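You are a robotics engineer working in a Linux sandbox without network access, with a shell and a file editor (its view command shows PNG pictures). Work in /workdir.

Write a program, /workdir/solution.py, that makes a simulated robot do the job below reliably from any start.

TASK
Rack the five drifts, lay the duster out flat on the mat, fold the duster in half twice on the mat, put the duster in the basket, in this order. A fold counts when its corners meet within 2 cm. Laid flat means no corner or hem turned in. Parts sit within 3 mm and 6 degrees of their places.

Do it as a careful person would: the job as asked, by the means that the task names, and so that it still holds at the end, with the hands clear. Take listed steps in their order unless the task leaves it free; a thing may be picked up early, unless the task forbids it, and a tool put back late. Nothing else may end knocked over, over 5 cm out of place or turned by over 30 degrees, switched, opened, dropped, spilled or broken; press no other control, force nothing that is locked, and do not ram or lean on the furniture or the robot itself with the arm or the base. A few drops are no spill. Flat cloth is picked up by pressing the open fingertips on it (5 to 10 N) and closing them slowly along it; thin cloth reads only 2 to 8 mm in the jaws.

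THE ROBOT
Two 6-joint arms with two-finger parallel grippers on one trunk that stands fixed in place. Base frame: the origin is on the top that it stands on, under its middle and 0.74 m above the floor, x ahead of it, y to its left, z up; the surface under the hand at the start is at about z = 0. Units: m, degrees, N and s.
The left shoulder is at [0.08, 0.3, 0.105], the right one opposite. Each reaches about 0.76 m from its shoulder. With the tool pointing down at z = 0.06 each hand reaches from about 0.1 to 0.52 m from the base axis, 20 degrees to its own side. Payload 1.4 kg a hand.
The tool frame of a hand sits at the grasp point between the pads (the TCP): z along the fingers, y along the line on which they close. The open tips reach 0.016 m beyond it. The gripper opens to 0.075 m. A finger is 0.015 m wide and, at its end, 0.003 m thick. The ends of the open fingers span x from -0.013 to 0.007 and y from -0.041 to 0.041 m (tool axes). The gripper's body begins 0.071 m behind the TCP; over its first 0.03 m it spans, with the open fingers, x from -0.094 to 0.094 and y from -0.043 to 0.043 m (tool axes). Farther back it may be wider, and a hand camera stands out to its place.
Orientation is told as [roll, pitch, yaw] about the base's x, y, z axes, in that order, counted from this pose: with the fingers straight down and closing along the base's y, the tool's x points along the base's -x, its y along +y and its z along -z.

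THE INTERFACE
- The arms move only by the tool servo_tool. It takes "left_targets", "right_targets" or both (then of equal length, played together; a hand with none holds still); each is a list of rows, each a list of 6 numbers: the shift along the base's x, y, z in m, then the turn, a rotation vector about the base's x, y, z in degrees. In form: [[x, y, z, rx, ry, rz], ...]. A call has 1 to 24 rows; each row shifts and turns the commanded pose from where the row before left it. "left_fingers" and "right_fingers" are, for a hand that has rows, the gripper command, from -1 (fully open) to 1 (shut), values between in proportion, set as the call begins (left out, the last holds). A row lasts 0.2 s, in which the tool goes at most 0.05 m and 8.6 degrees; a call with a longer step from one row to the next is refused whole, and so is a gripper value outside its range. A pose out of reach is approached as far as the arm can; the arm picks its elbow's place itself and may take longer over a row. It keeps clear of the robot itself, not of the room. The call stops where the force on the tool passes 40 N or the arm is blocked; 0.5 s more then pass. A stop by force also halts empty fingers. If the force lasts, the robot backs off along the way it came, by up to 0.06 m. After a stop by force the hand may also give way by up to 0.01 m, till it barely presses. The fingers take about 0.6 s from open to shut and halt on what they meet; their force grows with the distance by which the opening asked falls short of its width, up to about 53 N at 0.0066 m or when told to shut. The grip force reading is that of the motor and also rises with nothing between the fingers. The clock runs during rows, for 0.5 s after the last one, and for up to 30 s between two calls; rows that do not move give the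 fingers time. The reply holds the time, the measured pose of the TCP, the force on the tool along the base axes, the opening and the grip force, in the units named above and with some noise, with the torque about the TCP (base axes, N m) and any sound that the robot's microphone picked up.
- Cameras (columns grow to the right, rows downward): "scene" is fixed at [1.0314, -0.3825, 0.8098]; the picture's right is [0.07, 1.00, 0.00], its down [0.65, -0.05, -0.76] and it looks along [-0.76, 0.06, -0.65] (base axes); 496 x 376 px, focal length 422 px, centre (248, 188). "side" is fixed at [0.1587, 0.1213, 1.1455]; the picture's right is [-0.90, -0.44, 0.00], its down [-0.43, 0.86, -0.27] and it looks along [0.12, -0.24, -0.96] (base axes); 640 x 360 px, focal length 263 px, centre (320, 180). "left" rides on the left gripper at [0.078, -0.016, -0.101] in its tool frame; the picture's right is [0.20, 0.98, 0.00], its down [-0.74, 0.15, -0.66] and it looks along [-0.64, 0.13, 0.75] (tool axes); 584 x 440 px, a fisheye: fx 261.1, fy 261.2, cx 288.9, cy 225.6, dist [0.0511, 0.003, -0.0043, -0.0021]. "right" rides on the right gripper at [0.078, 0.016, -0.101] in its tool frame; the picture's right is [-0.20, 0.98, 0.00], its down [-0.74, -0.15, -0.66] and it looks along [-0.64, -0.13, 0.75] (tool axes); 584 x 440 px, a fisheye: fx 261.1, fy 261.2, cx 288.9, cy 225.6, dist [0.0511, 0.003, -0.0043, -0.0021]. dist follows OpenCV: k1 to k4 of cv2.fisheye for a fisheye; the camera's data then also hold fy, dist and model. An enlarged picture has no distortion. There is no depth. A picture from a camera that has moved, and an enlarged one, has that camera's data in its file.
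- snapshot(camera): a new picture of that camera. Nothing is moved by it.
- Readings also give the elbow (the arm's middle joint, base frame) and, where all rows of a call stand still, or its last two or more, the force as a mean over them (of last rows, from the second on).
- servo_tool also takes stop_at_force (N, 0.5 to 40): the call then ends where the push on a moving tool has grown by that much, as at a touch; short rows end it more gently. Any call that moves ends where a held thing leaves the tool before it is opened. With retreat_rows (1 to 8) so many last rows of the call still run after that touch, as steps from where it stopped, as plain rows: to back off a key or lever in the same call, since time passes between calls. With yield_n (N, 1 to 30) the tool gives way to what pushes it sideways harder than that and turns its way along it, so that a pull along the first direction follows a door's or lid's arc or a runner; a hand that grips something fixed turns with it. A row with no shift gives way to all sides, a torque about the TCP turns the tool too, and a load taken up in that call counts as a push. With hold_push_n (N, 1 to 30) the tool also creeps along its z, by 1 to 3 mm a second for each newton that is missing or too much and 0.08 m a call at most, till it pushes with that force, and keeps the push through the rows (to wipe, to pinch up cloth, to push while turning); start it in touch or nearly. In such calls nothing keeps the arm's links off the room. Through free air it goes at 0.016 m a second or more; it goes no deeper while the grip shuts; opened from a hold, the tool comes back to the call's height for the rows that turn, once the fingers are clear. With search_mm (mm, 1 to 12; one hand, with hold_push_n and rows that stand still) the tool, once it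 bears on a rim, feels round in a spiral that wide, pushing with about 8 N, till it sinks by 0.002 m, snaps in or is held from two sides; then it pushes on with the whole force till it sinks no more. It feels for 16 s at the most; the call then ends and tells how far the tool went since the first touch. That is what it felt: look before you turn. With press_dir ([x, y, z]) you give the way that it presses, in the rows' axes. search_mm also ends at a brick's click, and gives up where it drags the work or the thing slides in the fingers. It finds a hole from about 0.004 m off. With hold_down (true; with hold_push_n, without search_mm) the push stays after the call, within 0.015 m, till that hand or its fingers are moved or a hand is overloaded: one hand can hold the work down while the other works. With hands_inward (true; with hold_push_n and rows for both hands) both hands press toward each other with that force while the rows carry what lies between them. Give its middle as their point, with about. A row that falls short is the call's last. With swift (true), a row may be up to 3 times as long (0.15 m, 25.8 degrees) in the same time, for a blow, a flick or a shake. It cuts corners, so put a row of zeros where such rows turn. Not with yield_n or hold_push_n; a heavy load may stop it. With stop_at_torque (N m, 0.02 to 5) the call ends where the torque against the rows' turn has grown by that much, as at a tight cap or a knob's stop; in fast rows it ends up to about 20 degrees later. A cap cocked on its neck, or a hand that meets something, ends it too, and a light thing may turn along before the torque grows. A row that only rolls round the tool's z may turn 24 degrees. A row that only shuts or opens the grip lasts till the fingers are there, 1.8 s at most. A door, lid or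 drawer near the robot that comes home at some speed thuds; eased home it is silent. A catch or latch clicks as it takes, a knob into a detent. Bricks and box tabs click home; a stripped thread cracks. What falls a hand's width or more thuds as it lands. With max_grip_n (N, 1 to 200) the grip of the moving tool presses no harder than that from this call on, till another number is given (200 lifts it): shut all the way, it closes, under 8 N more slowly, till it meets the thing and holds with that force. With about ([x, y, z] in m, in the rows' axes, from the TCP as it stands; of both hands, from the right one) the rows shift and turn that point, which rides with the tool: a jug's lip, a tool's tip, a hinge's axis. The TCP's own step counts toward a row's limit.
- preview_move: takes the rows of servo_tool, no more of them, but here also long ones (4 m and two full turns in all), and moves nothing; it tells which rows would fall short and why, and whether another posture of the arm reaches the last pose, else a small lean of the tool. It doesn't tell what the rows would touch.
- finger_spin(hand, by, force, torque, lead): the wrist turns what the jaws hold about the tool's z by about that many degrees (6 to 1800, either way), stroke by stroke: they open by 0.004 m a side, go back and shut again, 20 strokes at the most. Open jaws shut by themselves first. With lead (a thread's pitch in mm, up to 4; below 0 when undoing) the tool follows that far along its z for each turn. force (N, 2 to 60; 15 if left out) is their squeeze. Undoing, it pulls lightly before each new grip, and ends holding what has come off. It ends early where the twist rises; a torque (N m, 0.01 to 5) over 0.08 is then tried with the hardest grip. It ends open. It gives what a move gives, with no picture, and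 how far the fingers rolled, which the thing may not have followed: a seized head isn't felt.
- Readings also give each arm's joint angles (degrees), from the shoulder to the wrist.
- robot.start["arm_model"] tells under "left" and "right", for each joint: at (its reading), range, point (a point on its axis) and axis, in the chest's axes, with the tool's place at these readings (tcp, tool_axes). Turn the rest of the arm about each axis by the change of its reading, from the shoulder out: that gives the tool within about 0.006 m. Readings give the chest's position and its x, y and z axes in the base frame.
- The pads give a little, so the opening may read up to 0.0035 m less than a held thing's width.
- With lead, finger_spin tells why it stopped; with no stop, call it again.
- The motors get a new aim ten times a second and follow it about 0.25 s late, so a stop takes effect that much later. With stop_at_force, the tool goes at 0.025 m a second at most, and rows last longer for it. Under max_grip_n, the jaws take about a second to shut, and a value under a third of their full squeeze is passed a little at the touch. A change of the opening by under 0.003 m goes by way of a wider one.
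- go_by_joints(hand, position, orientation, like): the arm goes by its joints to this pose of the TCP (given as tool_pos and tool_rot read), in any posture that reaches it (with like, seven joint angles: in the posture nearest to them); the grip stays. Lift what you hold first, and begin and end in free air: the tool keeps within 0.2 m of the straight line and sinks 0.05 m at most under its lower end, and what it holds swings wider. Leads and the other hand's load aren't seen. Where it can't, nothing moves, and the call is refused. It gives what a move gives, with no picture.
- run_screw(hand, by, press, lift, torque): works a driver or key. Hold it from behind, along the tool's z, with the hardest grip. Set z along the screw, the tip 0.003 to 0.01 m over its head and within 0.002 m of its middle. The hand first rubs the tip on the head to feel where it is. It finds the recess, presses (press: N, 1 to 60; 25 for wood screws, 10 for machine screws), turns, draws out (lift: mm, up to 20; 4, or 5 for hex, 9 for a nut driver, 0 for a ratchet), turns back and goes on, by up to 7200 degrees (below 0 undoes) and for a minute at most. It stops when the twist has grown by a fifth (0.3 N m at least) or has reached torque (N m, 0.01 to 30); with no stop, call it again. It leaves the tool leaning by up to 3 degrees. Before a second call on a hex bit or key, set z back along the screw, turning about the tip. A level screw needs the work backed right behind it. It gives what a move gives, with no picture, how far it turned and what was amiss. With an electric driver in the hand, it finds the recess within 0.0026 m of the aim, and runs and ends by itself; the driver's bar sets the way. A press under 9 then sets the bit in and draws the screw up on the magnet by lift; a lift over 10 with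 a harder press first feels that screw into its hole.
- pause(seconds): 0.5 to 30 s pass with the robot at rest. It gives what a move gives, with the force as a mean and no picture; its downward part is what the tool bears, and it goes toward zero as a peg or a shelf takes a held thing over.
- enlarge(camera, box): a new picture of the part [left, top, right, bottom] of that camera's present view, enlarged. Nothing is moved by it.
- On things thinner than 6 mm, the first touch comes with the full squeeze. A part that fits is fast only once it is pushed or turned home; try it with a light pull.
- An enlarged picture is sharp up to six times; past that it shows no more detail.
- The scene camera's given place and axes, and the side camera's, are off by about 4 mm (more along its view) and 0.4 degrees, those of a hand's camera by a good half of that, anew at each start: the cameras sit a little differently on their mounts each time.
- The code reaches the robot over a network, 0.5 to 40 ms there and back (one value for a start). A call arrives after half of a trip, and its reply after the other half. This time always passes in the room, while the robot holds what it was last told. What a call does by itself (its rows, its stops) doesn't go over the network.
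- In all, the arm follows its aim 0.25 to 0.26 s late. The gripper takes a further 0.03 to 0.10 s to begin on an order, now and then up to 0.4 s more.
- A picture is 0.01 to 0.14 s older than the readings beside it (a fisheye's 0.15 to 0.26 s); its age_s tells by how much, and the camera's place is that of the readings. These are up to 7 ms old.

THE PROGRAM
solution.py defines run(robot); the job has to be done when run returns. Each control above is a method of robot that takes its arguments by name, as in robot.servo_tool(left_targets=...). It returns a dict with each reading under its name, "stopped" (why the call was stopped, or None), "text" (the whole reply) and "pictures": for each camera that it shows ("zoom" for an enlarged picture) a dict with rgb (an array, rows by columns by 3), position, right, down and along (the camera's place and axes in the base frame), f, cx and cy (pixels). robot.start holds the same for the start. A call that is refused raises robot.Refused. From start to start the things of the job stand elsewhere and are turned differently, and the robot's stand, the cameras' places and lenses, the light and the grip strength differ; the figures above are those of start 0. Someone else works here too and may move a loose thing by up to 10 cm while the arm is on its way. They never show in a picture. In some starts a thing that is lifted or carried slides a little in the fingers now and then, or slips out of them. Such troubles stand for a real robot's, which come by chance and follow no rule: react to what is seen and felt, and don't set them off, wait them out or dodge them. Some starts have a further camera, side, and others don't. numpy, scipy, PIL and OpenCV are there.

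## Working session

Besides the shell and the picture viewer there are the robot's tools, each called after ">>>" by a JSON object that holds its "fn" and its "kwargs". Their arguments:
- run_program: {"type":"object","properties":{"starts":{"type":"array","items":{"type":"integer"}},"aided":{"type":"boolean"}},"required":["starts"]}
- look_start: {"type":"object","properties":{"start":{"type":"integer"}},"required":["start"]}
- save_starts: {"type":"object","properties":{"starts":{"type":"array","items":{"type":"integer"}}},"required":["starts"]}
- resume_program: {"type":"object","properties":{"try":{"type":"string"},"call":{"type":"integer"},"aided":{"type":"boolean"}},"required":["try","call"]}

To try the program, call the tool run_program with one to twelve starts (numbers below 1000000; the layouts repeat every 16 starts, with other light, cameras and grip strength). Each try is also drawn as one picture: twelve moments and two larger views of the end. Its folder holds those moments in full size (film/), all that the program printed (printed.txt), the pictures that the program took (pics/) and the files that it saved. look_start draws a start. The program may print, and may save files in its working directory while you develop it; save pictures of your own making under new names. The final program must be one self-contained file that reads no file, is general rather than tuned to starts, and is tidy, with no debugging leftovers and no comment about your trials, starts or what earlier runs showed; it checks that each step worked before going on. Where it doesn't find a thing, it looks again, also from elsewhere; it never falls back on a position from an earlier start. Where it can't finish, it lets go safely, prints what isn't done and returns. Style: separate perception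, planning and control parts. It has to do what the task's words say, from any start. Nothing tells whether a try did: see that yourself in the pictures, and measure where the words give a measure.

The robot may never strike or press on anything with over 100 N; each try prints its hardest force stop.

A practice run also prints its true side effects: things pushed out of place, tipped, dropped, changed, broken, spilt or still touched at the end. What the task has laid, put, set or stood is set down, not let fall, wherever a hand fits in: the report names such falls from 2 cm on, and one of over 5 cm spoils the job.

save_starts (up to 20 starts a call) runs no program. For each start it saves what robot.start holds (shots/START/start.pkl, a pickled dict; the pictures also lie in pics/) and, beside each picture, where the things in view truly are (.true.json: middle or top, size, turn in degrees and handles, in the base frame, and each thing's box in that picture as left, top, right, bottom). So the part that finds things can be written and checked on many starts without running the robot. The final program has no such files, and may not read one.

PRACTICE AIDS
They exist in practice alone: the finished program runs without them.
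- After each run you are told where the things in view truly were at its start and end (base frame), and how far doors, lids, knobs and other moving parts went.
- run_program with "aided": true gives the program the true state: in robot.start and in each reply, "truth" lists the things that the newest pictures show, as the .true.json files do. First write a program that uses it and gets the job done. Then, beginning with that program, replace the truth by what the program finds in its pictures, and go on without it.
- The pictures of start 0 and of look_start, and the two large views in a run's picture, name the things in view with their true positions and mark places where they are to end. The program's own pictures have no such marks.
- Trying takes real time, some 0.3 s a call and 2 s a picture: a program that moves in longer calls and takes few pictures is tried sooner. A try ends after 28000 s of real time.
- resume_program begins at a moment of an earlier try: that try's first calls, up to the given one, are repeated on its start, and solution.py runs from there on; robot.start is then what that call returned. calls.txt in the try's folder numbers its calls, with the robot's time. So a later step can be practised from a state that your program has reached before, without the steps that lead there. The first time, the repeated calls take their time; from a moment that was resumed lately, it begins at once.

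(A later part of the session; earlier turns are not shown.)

View /workdir/my/m.png

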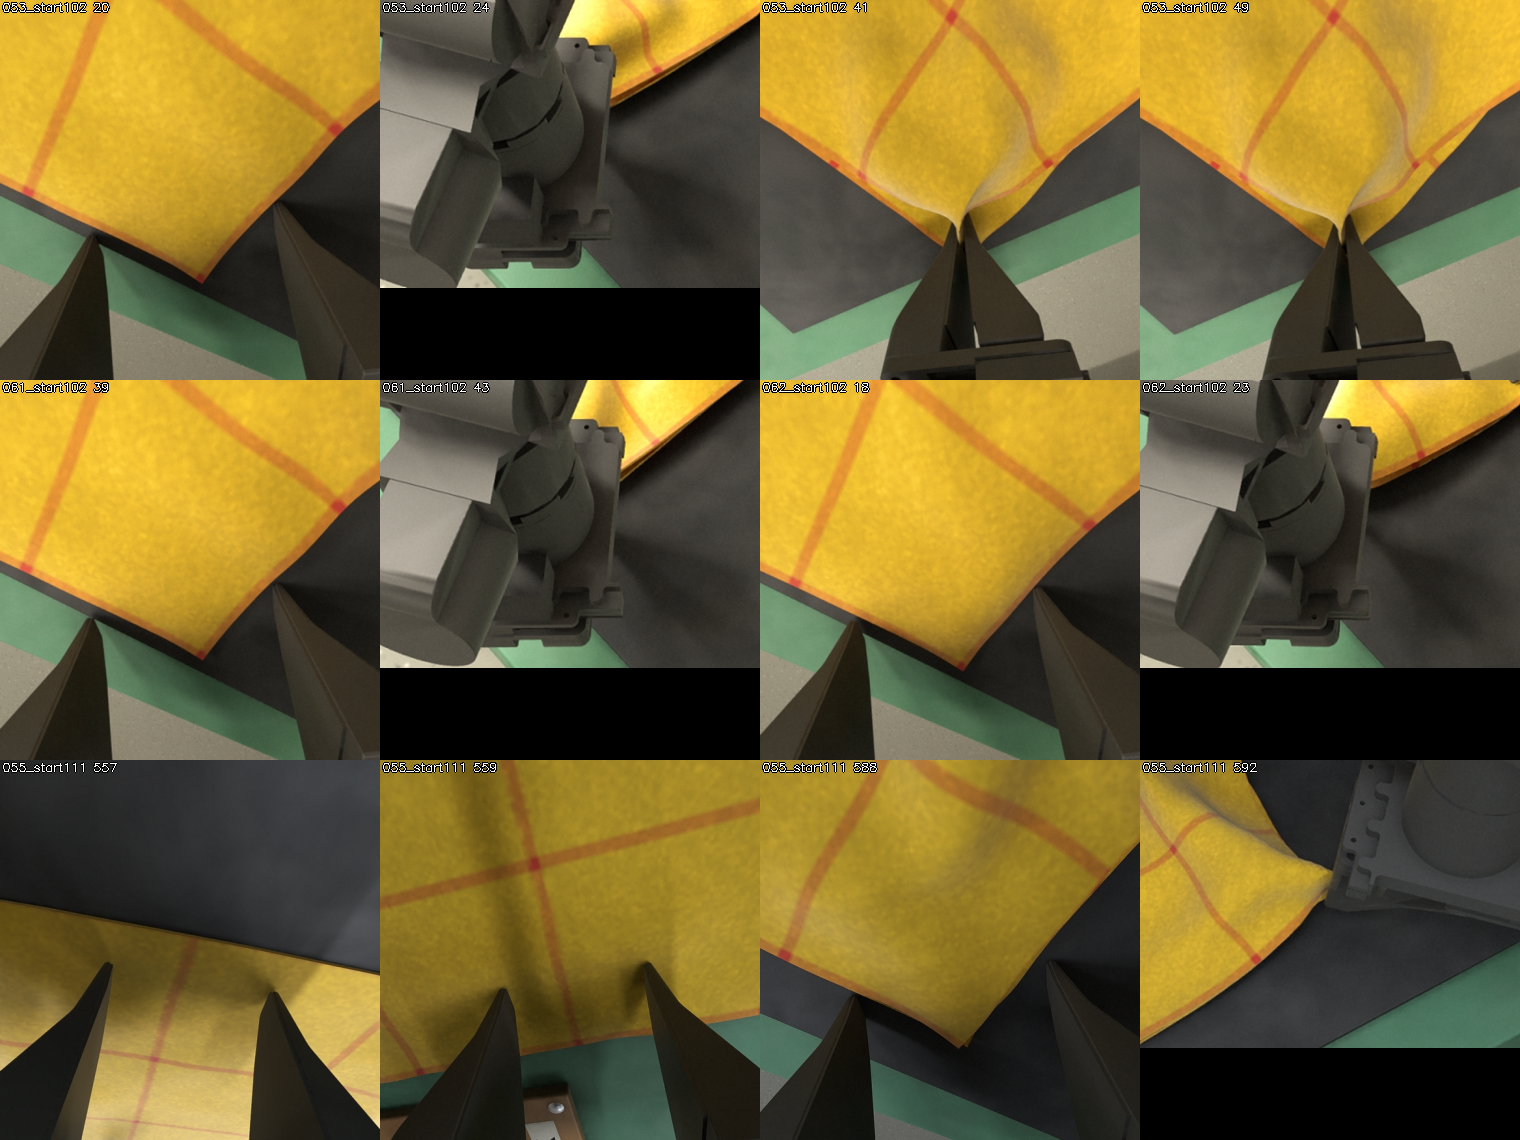

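```bash
cd /workdir && ls && wc -l src/*.py
```

```text
__pycache__
dev.py
drags.py
exp
fake.py
lint.py
mk
mont.py
my
pics
runs
seq.py
shots
show
shown
solution.py
src
start0
sub.py
   239 src/10_geometry.py
   154 src/20_views.py
   240 src/30_mat.py
   206 src/40_drifts.py
   202 src/45_duster.py
   136 src/60_paths.py
   105 src/62_drift_plans.py
   297 src/64_cloth_plans.py
   194 src/70_control.py
   162 src/80_racking.py
   250 src/82_duster.py
    21 src/90_run.py
  2206 total
```

```bash
cd /workdir && cat src/82_duster.py src/90_run.py
```

```text
# ======================================================================================
# The job: the duster
# ======================================================================================

PINCH_PUSH = {"hold_push_n": 8, "press_dir": [0, 0, -1]}
STROKE_PUSH = {"hold_push_n": 6, "press_dir": [0, 0, -1]}
STROKE_STOOP = 1.5
CARRY = 0.14
MOST_ATTEMPTS, MOST_MOVES = 8, 24


class Dusting:
    """Lays the duster flat on the mat, folds it twice and puts it in the basket."""

    def __init__(self, rig, mat, rack):
        self.rig, self.mat, self.rack = rig, mat, rack
        self.random = np.random.default_rng(0)
        self.views, self.basket = [], None
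        self.holding, self.history = set(), ["start"]

    def run(self):
        for _ in range(MOST_ATTEMPTS):
            try:
                self.stow(self.fold_again(self.fold(self.flatten())))
                return
            except Mishap as mishap:
                print(f"The duster: {mishap}.")
                self.free_hands()
        raise GiveUp("the duster would not stay folded")

    # ---------------------------------------------------------------- looking

    def glance(self, reach=0.25):
        """The duster's outline as the cameras show it from where they are, or None."""
        middle = at_height(self.mat.frame.centre + [0.04, reach - 0.25], 0.0)
        self.views = [self.rig.look_closer(camera, middle, reach) for camera in self.rig.fixed] + list(map(self.rig.look, HANDS))
        return find_duster(self.views, self.mat, self.rack)

    def outline(self):
        return need(self.glance(), "it was lost from sight")

    def survey(self):
        """Finds the basket and the duster's outline, with both hands out of the way."""
        rig = self.rig
        for left, right, reach in ((lookout(LEFT, self.mat), lookout(RIGHT, self.mat), 0.25),
                                   (overlooking(LEFT, 20), overlooking(RIGHT, 35), 0.42),
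                                   (lookout(LEFT, self.mat), overlooking(RIGHT, -30), 0.42)):
            rig.withdraw({LEFT: left, RIGHT: right})
            outline = self.glance(reach)
            self.basket = find_basket(self.views + list(map(rig.look, rig.fixed)), self.mat)
            if self.basket and outline and outline.tips and (reach > 0.25 or self.mat.beyond(outline.middle) < 0):
                return outline
        raise GiveUp("the duster was not found" if self.basket else "the basket was not found")

    def check_unmoved(self, outline):
        view = self.rig.look_closer(next(iter(self.rig.fixed)), at_height(outline.middle, 0.0), 0.28)
        need(not has_moved(self.views[0], view, self.mat), "it is not where it was")

    # ---------------------------------------------------------------- handling

    def holds(self, hand):
        return 0.0004 < self.rig.opening(hand) < 0.02

    def hover_over(self, poses, opening):
        need(self.rig.travel({hand: within_reach(hand, pose.moved(0.045 * UP)) for hand, pose in poses.items()}, opening), "the way was blocked")
        for hand in poses:
            self.rig.look(hand)

    def touch_down(self, poses, opening=None):
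        self.rig.line(shifted(poses, 0.015 * UP), opening=opening)
        self.rig.settle(shifted(poses, 0.013 * UP), within=0.003, tries=2)
        need(self.rig.line(shifted(poses, -0.004 * UP), speed=CREEP, free=False), "the hand did not get down to it")

    def shut_on_cloth(self, hands):
        """Presses the open fingertips down and shuts them along the cloth."""
        self.rig.hold(hands, rows=5, **PINCH_PUSH)
        self.rig.hold(hands, rows=6, opening=0.0, **PINCH_PUSH)
        self.holding.update(hands)
        self.lift(hands, 0.025, opening=0.0)

    def lift(self, hands, height, opening=None):
        goals = {hand: self.rig.pose(hand).moved(height * UP) for hand in hands}
        self.rig.line(goals, opening=opening)
        self.rig.settle(goals, within=0.012, tries=2)

    def pinch(self, grips, outline):
        """Takes hold of the cloth; a hand that misses tries once more, a little farther in."""
        self.hover_over({hand: grip.pose for hand, grip in grips.items()}, JAW_SPAN)
        self.check_unmoved(outline)
        for deeper in (0.0, 0.007):
            poses = {hand: grip.pose.moved(at_height(deeper * grip.tip.inward, 0.0)) for hand, grip in grips.items()}
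            self.touch_down(poses, {hand: grips[hand].opening + deeper for hand in poses})
            self.shut_on_cloth(poses)
            grips = {hand: grip for hand, grip in grips.items() if not self.holds(hand)}
            if not grips:
                return
        raise Mishap("the fingers missed it")

    def carry(self, *stretches):
        for stations in stretches:
            need(self.rig.line(*stations, speed=CARRY, opening=0.0), "the move was cut short")
            need(all(map(self.holds, self.holding)), "it slipped out of the fingers")

    def release(self, hands, opening=0.05):
        """Opens the fingers just above the cloth and draws them back."""
        rig = self.rig
        poses = {hand: rig.pose(hand) for hand in hands}
        rig.hold(poses, rows=2, opening={hand: min(opening, 0.016 / (abs(pose.axes[2, 1]) + 1e-3)) for hand, pose in poses.items()})
        back = {hand: pose.moved(0.01 * UP - 0.025 * pose.axes[:, 2]) for hand, pose in poses.items()}
        rig.line(back, shifted(back, 0.03 * UP), speed=2 * CREEP)
        self.holding -= set(poses)

    def free_hands(self):
        """Lowers whatever the hands still hold onto the mat and opens them."""
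        rig = self.rig
        self.holding = set(filter(self.holds, self.holding))
        tips = {hand: rig.pose(hand).at(TIP) for hand in self.holding}
        if not tips:
            return
        middle = np.mean(list(tips.values()), axis=0)
        if middle[2] > 0.07 or middle[0] > self.mat.table_rim - 0.05:
            for hand in set(HANDS) - self.holding:
                rig.travel({hand: lookout(hand, self.mat)}, opening=JAW_SPAN)
            above = shifted({hand: rig.pose(hand) for hand in tips}, max(0.12 - middle[2], 0.0) * UP)
            rig.line(above, shifted(above, at_height(flat_place(self.mat) + [0.03, 0.03] - middle[:2], 0.0)))
        for z, speed in ((0.05, SLOW), (0.025, CREEP)):
            rig.line({hand: set_lower(hand, rig.pose(hand), z) for hand in tips}, speed=speed)
        self.release(tips)

    def press(self, spots):
        poses = pressing({hand: at_height(spot, CLOTH_LEVEL) for hand, spot in spots.items()}, self.rig.poses())
        self.hover_over(poses, 0.01)
        self.touch_down(poses)
        self.rig.hold(poses, rows=6, **STROKE_PUSH)

    def pat(self, hand, spot):
        """Flattens what a pinch has raised."""
        self.press({hand: spot})
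        self.lift([hand], 0.05)

    def stroke(self, starts, ends):
        """Presses shut fingertips on the cloth and draws it along the mat, each hand from its start to its end.

        The soft wrists lag behind; they catch up as the fingers are slowly taken off.
        """
        rig = self.rig
        self.press(starts)
        goals = pressing({hand: rig.pose(hand).at(TIP) + at_height(ends[hand] - starts[hand], 0.0) for hand in starts}, rig.poses())
        paths = steered({hand: straight(hand, rig.pose(hand), goal, count=10) for hand, goal in goals.items()}, rig.poses())
        if rig.move({hand: [stooping(hand, pose, STROKE_STOOP) for pose in path] for hand, path in paths.items()}, 2 * CREEP, free=False, onward=True):
            rig.move({hand: [stooping(hand, path[-1], sign * STROKE_STOOP) for sign in (1, -1)] for hand, path in paths.items()},
                     CREEP / 6, free=False, onward=True)
        self.lift(starts, 0.05)

    def gather(self, neck):
        """Shuts the right hand round all the layers at a neck, which it first looks at closely. Returns the neck that it took."""
        self.hover_over({RIGHT: at_neck(neck)}, JAW_SPAN)
        view = self.rig.look_closer(RIGHT, at_height(neck.centre, CLOTH_LEVEL), 0.08)
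        neck = need(find_duster([view], self.mat, self.rack, CLOTH_LEVEL + 0.004), "it is not where it was").neck(neck.yaw)
        self.touch_down({RIGHT: at_neck(neck)})
        self.shut_on_cloth([RIGHT])
        need(self.holds(RIGHT), "the fingers missed its corner")
        return neck

    # ---------------------------------------------------------------- the steps

    def let_hang(self):
        """Lets the held hem fall open over the table's rim, provided that enough lies on the table to bear it."""
        self.release([RIGHT])
        self.rig.travel({RIGHT: lookout(RIGHT, self.mat)}, opening=JAW_SPAN)
        outline = self.glance()
        need(outline and outline.area * np.mean(outline.cells[:, 0] < self.mat.table_rim - 0.12) > 0.11, "too little of it lies on the table")
        self.release([LEFT])

    def flatten(self):
        """Moves the duster until it lies flat on the mat. Returns its outline."""
        history, passed_over = self.history, np.full(2, np.inf)
        for _ in range(MOST_MOVES):
            outline = self.survey()
            if is_spread(outline) and self.mat.beyond(outline.rim).max() < 0.016 + 0.007 * history[-3:].count("back"):
                return outline
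            try:
                if is_to_be_drawn_back(outline, history, self.mat):
                    history.append("back")
                    self.stroke(*drawing_back(outline, self.mat))
                    continue
                move = (next_laying(outline, history, self.mat)
                        or drawing_out(tip_to_draw(outline, passed_over, self.mat, self.basket, self.random), self.mat))
                history.append(move.kind)
                passed_over = move.grips[min(move.grips)].spot
                self.pinch(move.grips, outline)
                self.carry(*move.stretches)
                passed_over = self.rig.pose(min(move.grips)).at(TIP)[:2]
                if passed_over[0] > self.mat.table_rim:
                    self.let_hang()
                else:
                    self.release(move.grips)
            except Mishap as mishap:
                print(f"The duster: {mishap}.")
                self.free_hands()
        raise GiveUp("the duster would not lie flat")

    def fold(self, flat):
        """Folds the flat duster in half; the left hand keeps its hold on the crease. Returns the outline."""
        rig, move = self.rig, need(first_fold(flat, self.mat), "its middle was not found")
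        self.history.append(move.kind)
        self.pinch(move.grips, flat)
        self.carry(*move.stretches)
        self.release([RIGHT])
        rig.withdraw({RIGHT: lookout(RIGHT, self.mat)})
        outline = self.outline()
        need(is_halved(outline), "the first fold is not true")
        aside = {LEFT: making_way(rig.pose(LEFT).at(TIP), at_neck(outline.neck(45.0)), self.basket)}
        self.carry([aside])
        rig.settle(aside, within=0.004)
        return self.outline()

    def fold_again(self, halved):
        """Hangs the halved duster by one end, trails the other one and brings the two together. Returns the outline."""
        self.history.append("second fold")
        rig, neck = self.rig, self.gather(halved.neck(45.0))
        left, right = (rig.pose(hand).at(TIP)[:2] for hand in HANDS)
        span = length(left - neck.centre) - 0.003
        self.carry(*trailing_end(left, right, span, self.mat))
        corner = self.outline().outermost(TRAIL_BEARING + 135)
        stations = doubling_back(corner, span)
        self.carry(stations)
        rig.look(RIGHT)
        rig.settle(stations[-1], within=0.003)
        for hand in HANDS:
            self.release([hand], 0.022)
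        self.survey()
        self.pat(RIGHT, corner - 0.035 * heading(TRAIL_BEARING + 135))
        outline = self.survey()
        need(is_quartered(outline), "the second fold is not true")
        return outline

    def stow(self, quartered):
        """Takes the folded duster by the corner where all its layers are joined, and lays it in the basket."""
        neck = self.gather(quartered.neck(TRAIL_BEARING + 295))
        self.rig.withdraw({LEFT: overlooking(LEFT, 45)})
        self.carry(stowing(neck, self.basket))
        self.release([RIGHT], 0.025)
        self.rig.withdraw({RIGHT: lookout(RIGHT, self.mat)})
        views = (self.rig.look_closer(camera, at_height(self.basket.frame.centre, 0.0), 0.17) for camera in (*self.rig.fixed, RIGHT))
        outlines = filter(None, (find_duster([view], self.mat, self.rack, 0.015) for view in views))
        need(any(is_quartered(outline) and self.basket.beyond(outline.rim).max() < 0.01 for outline in outlines),
             "it does not lie folded in the basket")


# ======================================================================================
# The job as a whole
# ======================================================================================


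def run(robot):
    rig, steps, undone = Rig(robot), [], ["racking the drifts", "folding the duster and putting it in the basket"]
    try:
        rack = search_for(rig, Rack, FOOT[RIGHT] + [0.18, -0.3], 0.24, (-88, -40, -65))
        steps.append(Racking(rig, rack))
        steps[-1].run()
        undone.pop(0)
        steps.append(Dusting(rig, search_for(rig, Mat, FOOT[RIGHT] + [0.16, 0.05], 0.35, (-47, 0, 30)), rack))
        steps[-1].run()
        print("Done: the drifts are racked and the folded duster lies in the basket.")
    except (GiveUp, Mishap, robot.Refused) as trouble:
        print(f"Not done: {' and '.join(undone)} ({trouble}).")
        for step in steps[-1:]:
            step.free_hands()
```

```bash
cd /workdir && cat src/64_cloth_plans.py
```

```text
# ======================================================================================
# Planning: how to hold and lay the duster
# ======================================================================================

LOOKOUT = {RIGHT: [-47, -40, 112, 79, 74, 105], LEFT: [43, 0, 70, 65, 57, 58]}
STROKE_YAW = {RIGHT: 30.0, LEFT: -10.0}
RELEASE_HEIGHT = 0.012
FOOT_SPARE = 0.145
# For the point midway between the hands: x and y from the flat duster's place, z, and the fingers' forward lean.
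COURSES = {
    "diagonal": [(0.176, 0.0, 0.245, 0), (0.146, 0.0, 0.2, 0), (0.066, 0.0, 0.15, 0), (-0.054, 0.0, 0.05, 0), (-0.104, 0.0, RELEASE_HEIGHT, 0)],
    "edge": [(-0.07, -0.005, 0.31, 0), (-0.05, -0.005, 0.28, 0), (0.055, 0.0, 0.21, 0), (0.185, 0.015, 0.07, 0), (0.226, 0.02, 0.03, 0)],
    "hem": [(-0.045, -0.005, 0.28, 0), (-0.025, -0.005, 0.255, 0), (0.07, 0.0, 0.19, 0), (0.185, 0.015, 0.07, 0), (0.218, 0.02, 0.03, 0)],
    "fold": [(0.18, 0.0, 0.15, 0), (0.165, 0.0, 0.125, 10), (0.1, 0.0, 0.09, 20), (0.005, 0.0, 0.04, 30), (-0.022, 0.0, RELEASE_HEIGHT, 30)],
}
FOLD_LEAD = 0.002
TRAIL_START, TRAIL_BEARING = np.array([0.21, 0.05]), -155.0


def lookout(hand, mat):
    """A pose from which the hand's camera overlooks the mat."""
    aside = mat.frame.centre[1] - FOOT[RIGHT][1] + 0.02 if hand == LEFT else 0.0
    return tool_pose(hand, LOOKOUT[hand]).moved(np.array([0.0, aside, 0.0]))


def flat_place(mat):
    """Where the duster is to lie flat: at the mat's far edge, ahead of the right arm's foot."""
    play = (mat.size - DUSTER_SIDE) / 2 - [0.0, 0.002]
    return np.clip(FOOT[RIGHT] + [1.0, 0.02], mat.frame.centre - play, mat.frame.centre + play)


class Grip(NamedTuple):
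    """How a hand pinches the cloth at a tip of its outline."""
    tip: Tip
    pose: Pose
    opening: float
    cost: float

    @property
    def yaw(self):
        return bearing(self.pose.axes[:, 1]) - 90

    @property
    def spot(self):
        return self.pose.at(TIP)[:2]


def grip_at(hand, tip, other, aim):
    """The best pinch at a tip: where the arm can, and always at a straight side, the jaws close along the rim.

    `other` is the other hand's pose; `aim` is the yaw that suits the move to come.
    """
    off, lean, _ = box_points(range(0, 360, 10 if tip.cover < 0.5 else 180), range(-20, 41, 5), (0,)).T
    yaw, askew = bearing(tip.inward) + off, np.abs(wrap(off, 180)) / 90
    spots = tip.point + column(0.022 + 0.009 * askew) * tip.inward
    options = Pose.placing(TIP, at_height(spots, CLOTH_LEVEL + 0.0001 * np.abs(lean)), attitude(yaw, lean))
    cost = (30 * (hardship(hand, options) + hardship(hand, options.moved(0.03 * UP)) + crowding({hand: options, OTHER[hand]: other}))
            + 70 * askew + 0.7 * np.abs(lean) + 0.1 * sideways(hand, options) + 0.3 * np.abs(wrap(yaw - aim)))
    best = cost.argmin()
    return Grip(tip, options.item(best), 0.055 + 0.017 * askew[best], cost[best])


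def grips_at(tips, mat, aims):
    """The best pinches of both hands at once, each at its tip."""
    pairs = []
    for first, second in (HANDS, HANDS[::-1]):
        grip = grip_at(first, tips[first], lookout(second, mat).moved(UP), aims[first])
        pairs.append({first: grip, second: grip_at(second, tips[second], grip.pose, aims[second])})
    return min(pairs, key=cost_of)


def cost_of(grips):
    return sum(grip.cost for grip in grips.values())


def holding_at(hand, xy, z, yaw, lean=0.0, towards=0.0):
    return holding_pose(hand, at_height(xy, z), leaning(lean, towards) @ attitude(yaw))


def set_lower(hand, pose, z):
    """The pose that has the fingertips no higher than z, and the hand upright enough to keep off the table."""
    lean = np.degrees(np.arccos(np.clip(-pose.axes[2, 2], -1, 1)))
    return holding_pose(hand, np.minimum(pose.at(TIP), [np.inf, np.inf, z]), leaning(min(30 - lean, 0), bearing(pose.axes[:, 2])) @ pose.axes)


class Move(NamedTuple):
    """A way to move the duster: pinches, then stretches of stations, each a pose for every hand that holds."""
    kind: str
    grips: dict
    stretches: list


def tip_to_draw(outline, passed_over, mat, basket, random):
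    """The tip that is most likely a corner and can be pinched, unless it is near the point to be passed over."""
    def doubt(tip):
        hindered = (max(0.16 - length(tip.point - FOOT[RIGHT]), 0.0) + max(tip.point[0] - mat.table_rim + 0.03, 0.0)
                    + max(0.045 - abs(basket.beyond(tip.point + 0.022 * tip.inward)), 0.0))
        return (tip.cover - 0.5 * length(tip.point - outline.middle) + 0.02 * random.normal()
                + 0.3 * (length(tip.point - passed_over) < 0.08) + 10 * hindered)

    return min([*outline.tips, Tip(outline.middle, unit(FOOT[RIGHT] - outline.middle))], key=doubt)


def drawing_out(tip, mat):
    """The move that hangs the duster from one tip and trails it across the mat, which draws out the opposite corner."""
    start, end = mat.frame.centre + [0.15, -0.33], mat.frame.centre + [0.01, 0.17]
    yaw = max(bearing(start - end), arm_bearing(RIGHT, end) - 100)
    grip = grip_at(RIGHT, tip, lookout(LEFT, mat), bearing(tip.inward))
    above = (grip.spot + mat.frame.centre + [0.15, -0.1]) / 2
    up = [(above, 0.25, (wrap(grip.yaw) + yaw) / 2), (start + [0.0, 0.1], 0.42, yaw), (start, 0.45, yaw)]
    down = [(start + share * (end - start), z, yaw) for share, z in ((0.08, 0.37), (0.45, 0.16), (0.85, 0.04), (1.0, RELEASE_HEIGHT))]
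    return Move("tip", {RIGHT: grip}, [[{RIGHT: holding_at(RIGHT, *station)} for station in way] for way in (up, down)])


def swivel_for(left, right):
    """The turn that brings two points side by side before the robot."""
    return wrap(90 - bearing(left - right))


def laying(kind, grips, span, place):
    """The move that hangs the duster between both hands and trails it onto the mat along the course of its kind."""
    left, right = grips[LEFT].spot, grips[RIGHT].spot
    swivel, middle, apart = swivel_for(left, right), (left + right) / 2, length(left - right)

    def station(centre, z, lean=0.0, share=1.0):
        half = heading(90 - (1 - share) * swivel) * min(span, apart + share * (span - apart)) / 2
        return {hand: holding_at(hand, centre - MIRROR[hand] * half, z, grip.yaw + share * swivel, lean) for hand, grip in grips.items()}

    top, *rest = np.array(COURSES[kind]) + np.append(place, [0, 0])
    up = [station(middle + share * (top[:2] - middle), rise * top[2], 0.0, share) for share, rise in ((0.2, 0.45), (0.6, 0.85), (1.0, 1.0))]
    return Move(kind, grips, [up, [station(point[:2], *point[2:]) for point in rest]])


def best_grips(pairs, mat):
    """The best pinches at one of these pairs of tips, each given as left, right and an extra cost; or None."""
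    options = []
    for left, right, extra in pairs:
        swivel = swivel_for(left.point, right.point)
        if abs(swivel) < 70 and max(left.point[0], right.point[0]) < mat.table_rim - 0.01:
            grips = grips_at({LEFT: left, RIGHT: right}, mat, {LEFT: -60 - swivel, RIGHT: -30 - swivel})
            if cost_of(grips) < 250:
                options.append((cost_of(grips) + extra, grips))
    return min(options, key=lambda option: option[0], default=(0, None))[1]


def span_of(grips):
    return length(grips[LEFT].spot - grips[RIGHT].spot)


def laying_by_diagonal(outline, mat):
    """The move that lays the duster as a triangle, held by two opposite corners, or None."""
    grips = best_grips([(left, right, 0) for left, right in itertools.permutations(outline.tips, 2)
                        if length(left.point - right.point) > 0.365 and max(left.cover, right.cover) < 0.36], mat)
    return grips and laying("diagonal", grips, min(span_of(grips) + 0.015, 0.385), mat.frame.centre + [0.053, 0.012])


def laying_by_edge(outline, mat):
    """The move that opens a triangle, held by one of its ends and by the upper layer at its apex, or None."""
    apex, pairs = outline.tip_towards(0), []
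    crossing = outline.corner_crossing(apex.point, bearing(-apex.inward))
    for end in outline.tips if crossing else []:
        bend, misfit = outline.bend_between(apex, end), length(apex.point - end.point) - DUSTER_SIDE
        if -0.07 < misfit < 0.025 and end.cover < 0.36 and bend < 0.03:
            pair = crossing.corner.deeper(0.032), end
            pairs.append((*sorted(pair, key=lambda tip: -tip.point[1]), 4000 * bend + 2000 * abs(misfit)))
    grips = best_grips(pairs, mat)
    return grips and laying("edge", grips, min(span_of(grips) + 0.003, 0.265), flat_place(mat))


def laying_by_hem(outline, mat):
    """The move that lays an open duster anew, held at both sides just behind its far hem, or None."""
    left, right = outline.tip_towards(45).point, outline.tip_towards(-45).point
    along = unit(left - right)

    def side_tip(corner, inward):
        behind = corner + (0.04 + max(corner[0] - mat.table_rim + 0.04, 0.0)) * across(along)
        return Tip(outline.nearest_inside(behind, 0.02) - 0.02 * inward, inward)

    grips = best_grips([(side_tip(left, -along), side_tip(right, along), 0)], mat) if 0.22 < length(left - right) < 0.34 else None
    return grips and laying("hem", grips, min(span_of(grips) + 0.003, 0.27), flat_place(mat))


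def since(history, *kinds):
    """The moves that came after the last one of these kinds."""
    return list(itertools.takewhile(lambda kind: kind not in kinds, reversed(history)))


def next_laying(outline, history, mat):
    """The move with both hands that opens the duster further after moves of these kinds, or None."""
    if history[-1] == "fold" or outline.area > 0.6 and since(history, "tip", "diagonal", "fold").count("hem") < 3:
        return laying_by_hem(outline, mat)
    if history[-1] == "diagonal":
        return laying_by_edge(outline, mat)
    return laying_by_diagonal(outline, mat)


def is_to_be_drawn_back(outline, history, mat):
    """Whether the duster hangs over the table's rim, or lies open but not yet on the mat."""
    strokes = since(history, "edge", "hem")
    if outline.area < 0.45 or strokes not in ([], ["back"], ["back", "back"]) or mat.beyond(outline.rim).max() < 0.016:
        return False
    return not strokes or outline.area > 0.95 or outline.rim[:, 0].min() > mat.table_rim - DUSTER_SIDE + 0.015


def pressing(spots, resting):
    """The poses in which these hands press their shut fingertips on the cloth, each at its spot."""
    paths = steered({hand: [holding_pose(hand, spot, attitude(STROKE_YAW[hand]))] for hand, spot in spots.items()}, resting)
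    return {hand: path[0] for hand, path in paths.items()}


def drawing_back(outline, mat):
    """Where the hands press on a duster that lies too far out, and where they draw it, which it follows with some lag.

    They keep away from a corner that is turned in and from the right arm's foot, and draw the hem taut between them.
    """
    frame = Frame(outline.middle, outline.yaw())
    low, high = np.percentile(frame.to_local(outline.rim), [5, 95], axis=0)
    frame.centre = frame.to_base([low[0] + DUSTER_SIDE / 2, (low[1] + high[1]) / 2])
    starts, ends = {}, {}
    for hand in HANDS:
        side = np.array([0.0, -MIRROR[hand]])
        missing = length(outline.rim - frame.to_base(DUSTER_SIDE / 2 * (side - [1.0, 0.0]))).min()
        starts[hand] = outline.nearest_inside(frame.to_base([-0.112, 0.0] + np.clip(0.145 - 1.5 * missing, 0.07, 0.125) * side), 0.028)
        ends[hand] = flat_place(mat) + frame.to_local(starts[hand]) + 0.008 * side
    ahead, aside = ends[RIGHT] - FOOT[RIGHT]
    short = max(np.sqrt(max(FOOT_SPARE ** 2 - aside ** 2, 0.0)) - ahead, -0.012)
    return starts, {hand: end + [short, 0.0] for hand, end in ends.items()}


def first_fold(outline, mat):
    """The move that lifts a flat duster by the middles of two sides and lays the hanging halves on each other, or None."""
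    frame, tips = Frame(outline.middle, outline.yaw()), {}
    for hand in HANDS:
        crossing = outline.crossing_near(frame.to_base([0.0, -MIRROR[hand] * CHECK]), frame.yaw)
        if crossing is None:
            return None
        start, outward = crossing.point + FOLD_LEAD * crossing.ways[0], -MIRROR[hand] * crossing.ways[1]
        tips[hand] = Tip(start + outline.extent(start, outward) * outward, -outward).deeper(0.003)
    grips = grips_at(tips, mat, {LEFT: -90, RIGHT: -90})
    return laying("fold", grips, span_of(grips) + 0.003, flat_place(mat))


def rim_balls(basket):
    return np.insert(at_height(rectangle_rim(basket.frame, basket.size, 12)[0], basket.top - 0.01), 3, 0.015, axis=1)


def at_neck(neck):
    """The pose in which the right hand's fingertips stand on the mat at both sides of a neck."""
    return within_reach(RIGHT, Pose.placing(TIP, at_height(neck.centre, CLOTH_LEVEL), attitude(neck.yaw)))


def making_way(xy, right, basket):
    """The pose in which the left hand goes on holding the crease at xy and leaves most room for the right hand."""
    lean, towards, yaw = box_points(range(35, 61, 5), range(-70, 1, 10), range(-120, -89, 10)).T
    options = Pose.placing(TIP, at_height(xy, 0.022), leaning(lean, towards) @ attitude(yaw, 0 * yaw))
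    cost = (awkwardness(LEFT, options, 0.0, rim_balls(basket)) + 0.5 * (lean - yaw)
            - 5000 * np.minimum(gap_between_arms({LEFT: options, RIGHT: right}), ARM_SPARE + 0.006))
    return options.item(cost.argmin())


def holding_end(right, apart, z, ahead=0.0):
    """The station in which the hands hold the end of the halved duster, with the left one at `apart` from the right one."""
    towards, lean = bearing(-apart), 15 * unit(apart) + ahead * across(unit(-apart))
    return {LEFT: holding_at(LEFT, right + apart, max(z, 0.032), towards - 90, 35, towards),
            RIGHT: holding_at(RIGHT, right, z, towards + 50, length(lean), bearing(lean))}


def trailing_end(left, right, span, mat):
    """Stretches that hang the halved duster by the end held at these points, and trail its other end over the mat."""
    start, swivel = flat_place(mat) + TRAIL_START, wrap(TRAIL_BEARING - 90 - bearing(left - right))

    def station(xy, z, share=1.0):
        return holding_end(xy, span * heading(TRAIL_BEARING - 90 - (1 - share) * swivel), z)

    return [[station(right + way * (start - right), z, share) for way, z, share in ((0.2, 0.14, 0.4), (0.6, 0.27, 0.8), (1, 0.305, 1))],
            [station(start + way * heading(TRAIL_BEARING), z) for way, z in ((0.015, 0.27), (0.135, 0.2), (0.275, 0.14))]]


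def doubling_back(corner, span):
    """Stations that bring the held end back over the trailed end, whose upper layer has its open corner here.

    They come in low, which keeps the cloth taut; the hands draw together, so that neither pulls on the other.
    """
    goal = corner + [-0.013, -0.002]
    return [holding_end(goal + way * heading(TRAIL_BEARING), (span - slack) * heading(TRAIL_BEARING - 90), z, ahead)
            for way, z, ahead, slack in ((0.14, 0.115, 8, 0.0), (0.08, 0.065, 20, 0.002), (0.035, 0.032, 28, 0.004), (0.0, 0.018, 28, 0.006))]


def stowing(neck, basket):
    """Stations that draw the folded duster, held at this neck, over the basket's rim and along a diagonal of it."""
    diagonal = Frame(basket.frame.centre, 45 + wrap(basket.frame.yaw, 90))
    way = [(neck.centre + [-0.02, 0.04], 0.05, neck.yaw - 25)]
    way += [(np.maximum(diagonal.to_base(place), [0.15, -np.inf]), z, diagonal.yaw + turned) for place, z, turned in (
        ([-0.18, -0.04], 0.085, 40), ([-0.1, 0.01], 0.085, 15), ([0.0, 0.008], 0.075, 0), ([0.07, 0.0], 0.05, 0), ([0.09, 0.0], 0.02, 0))]
    return [{RIGHT: holding_at(RIGHT, *station)} for station in way]
```

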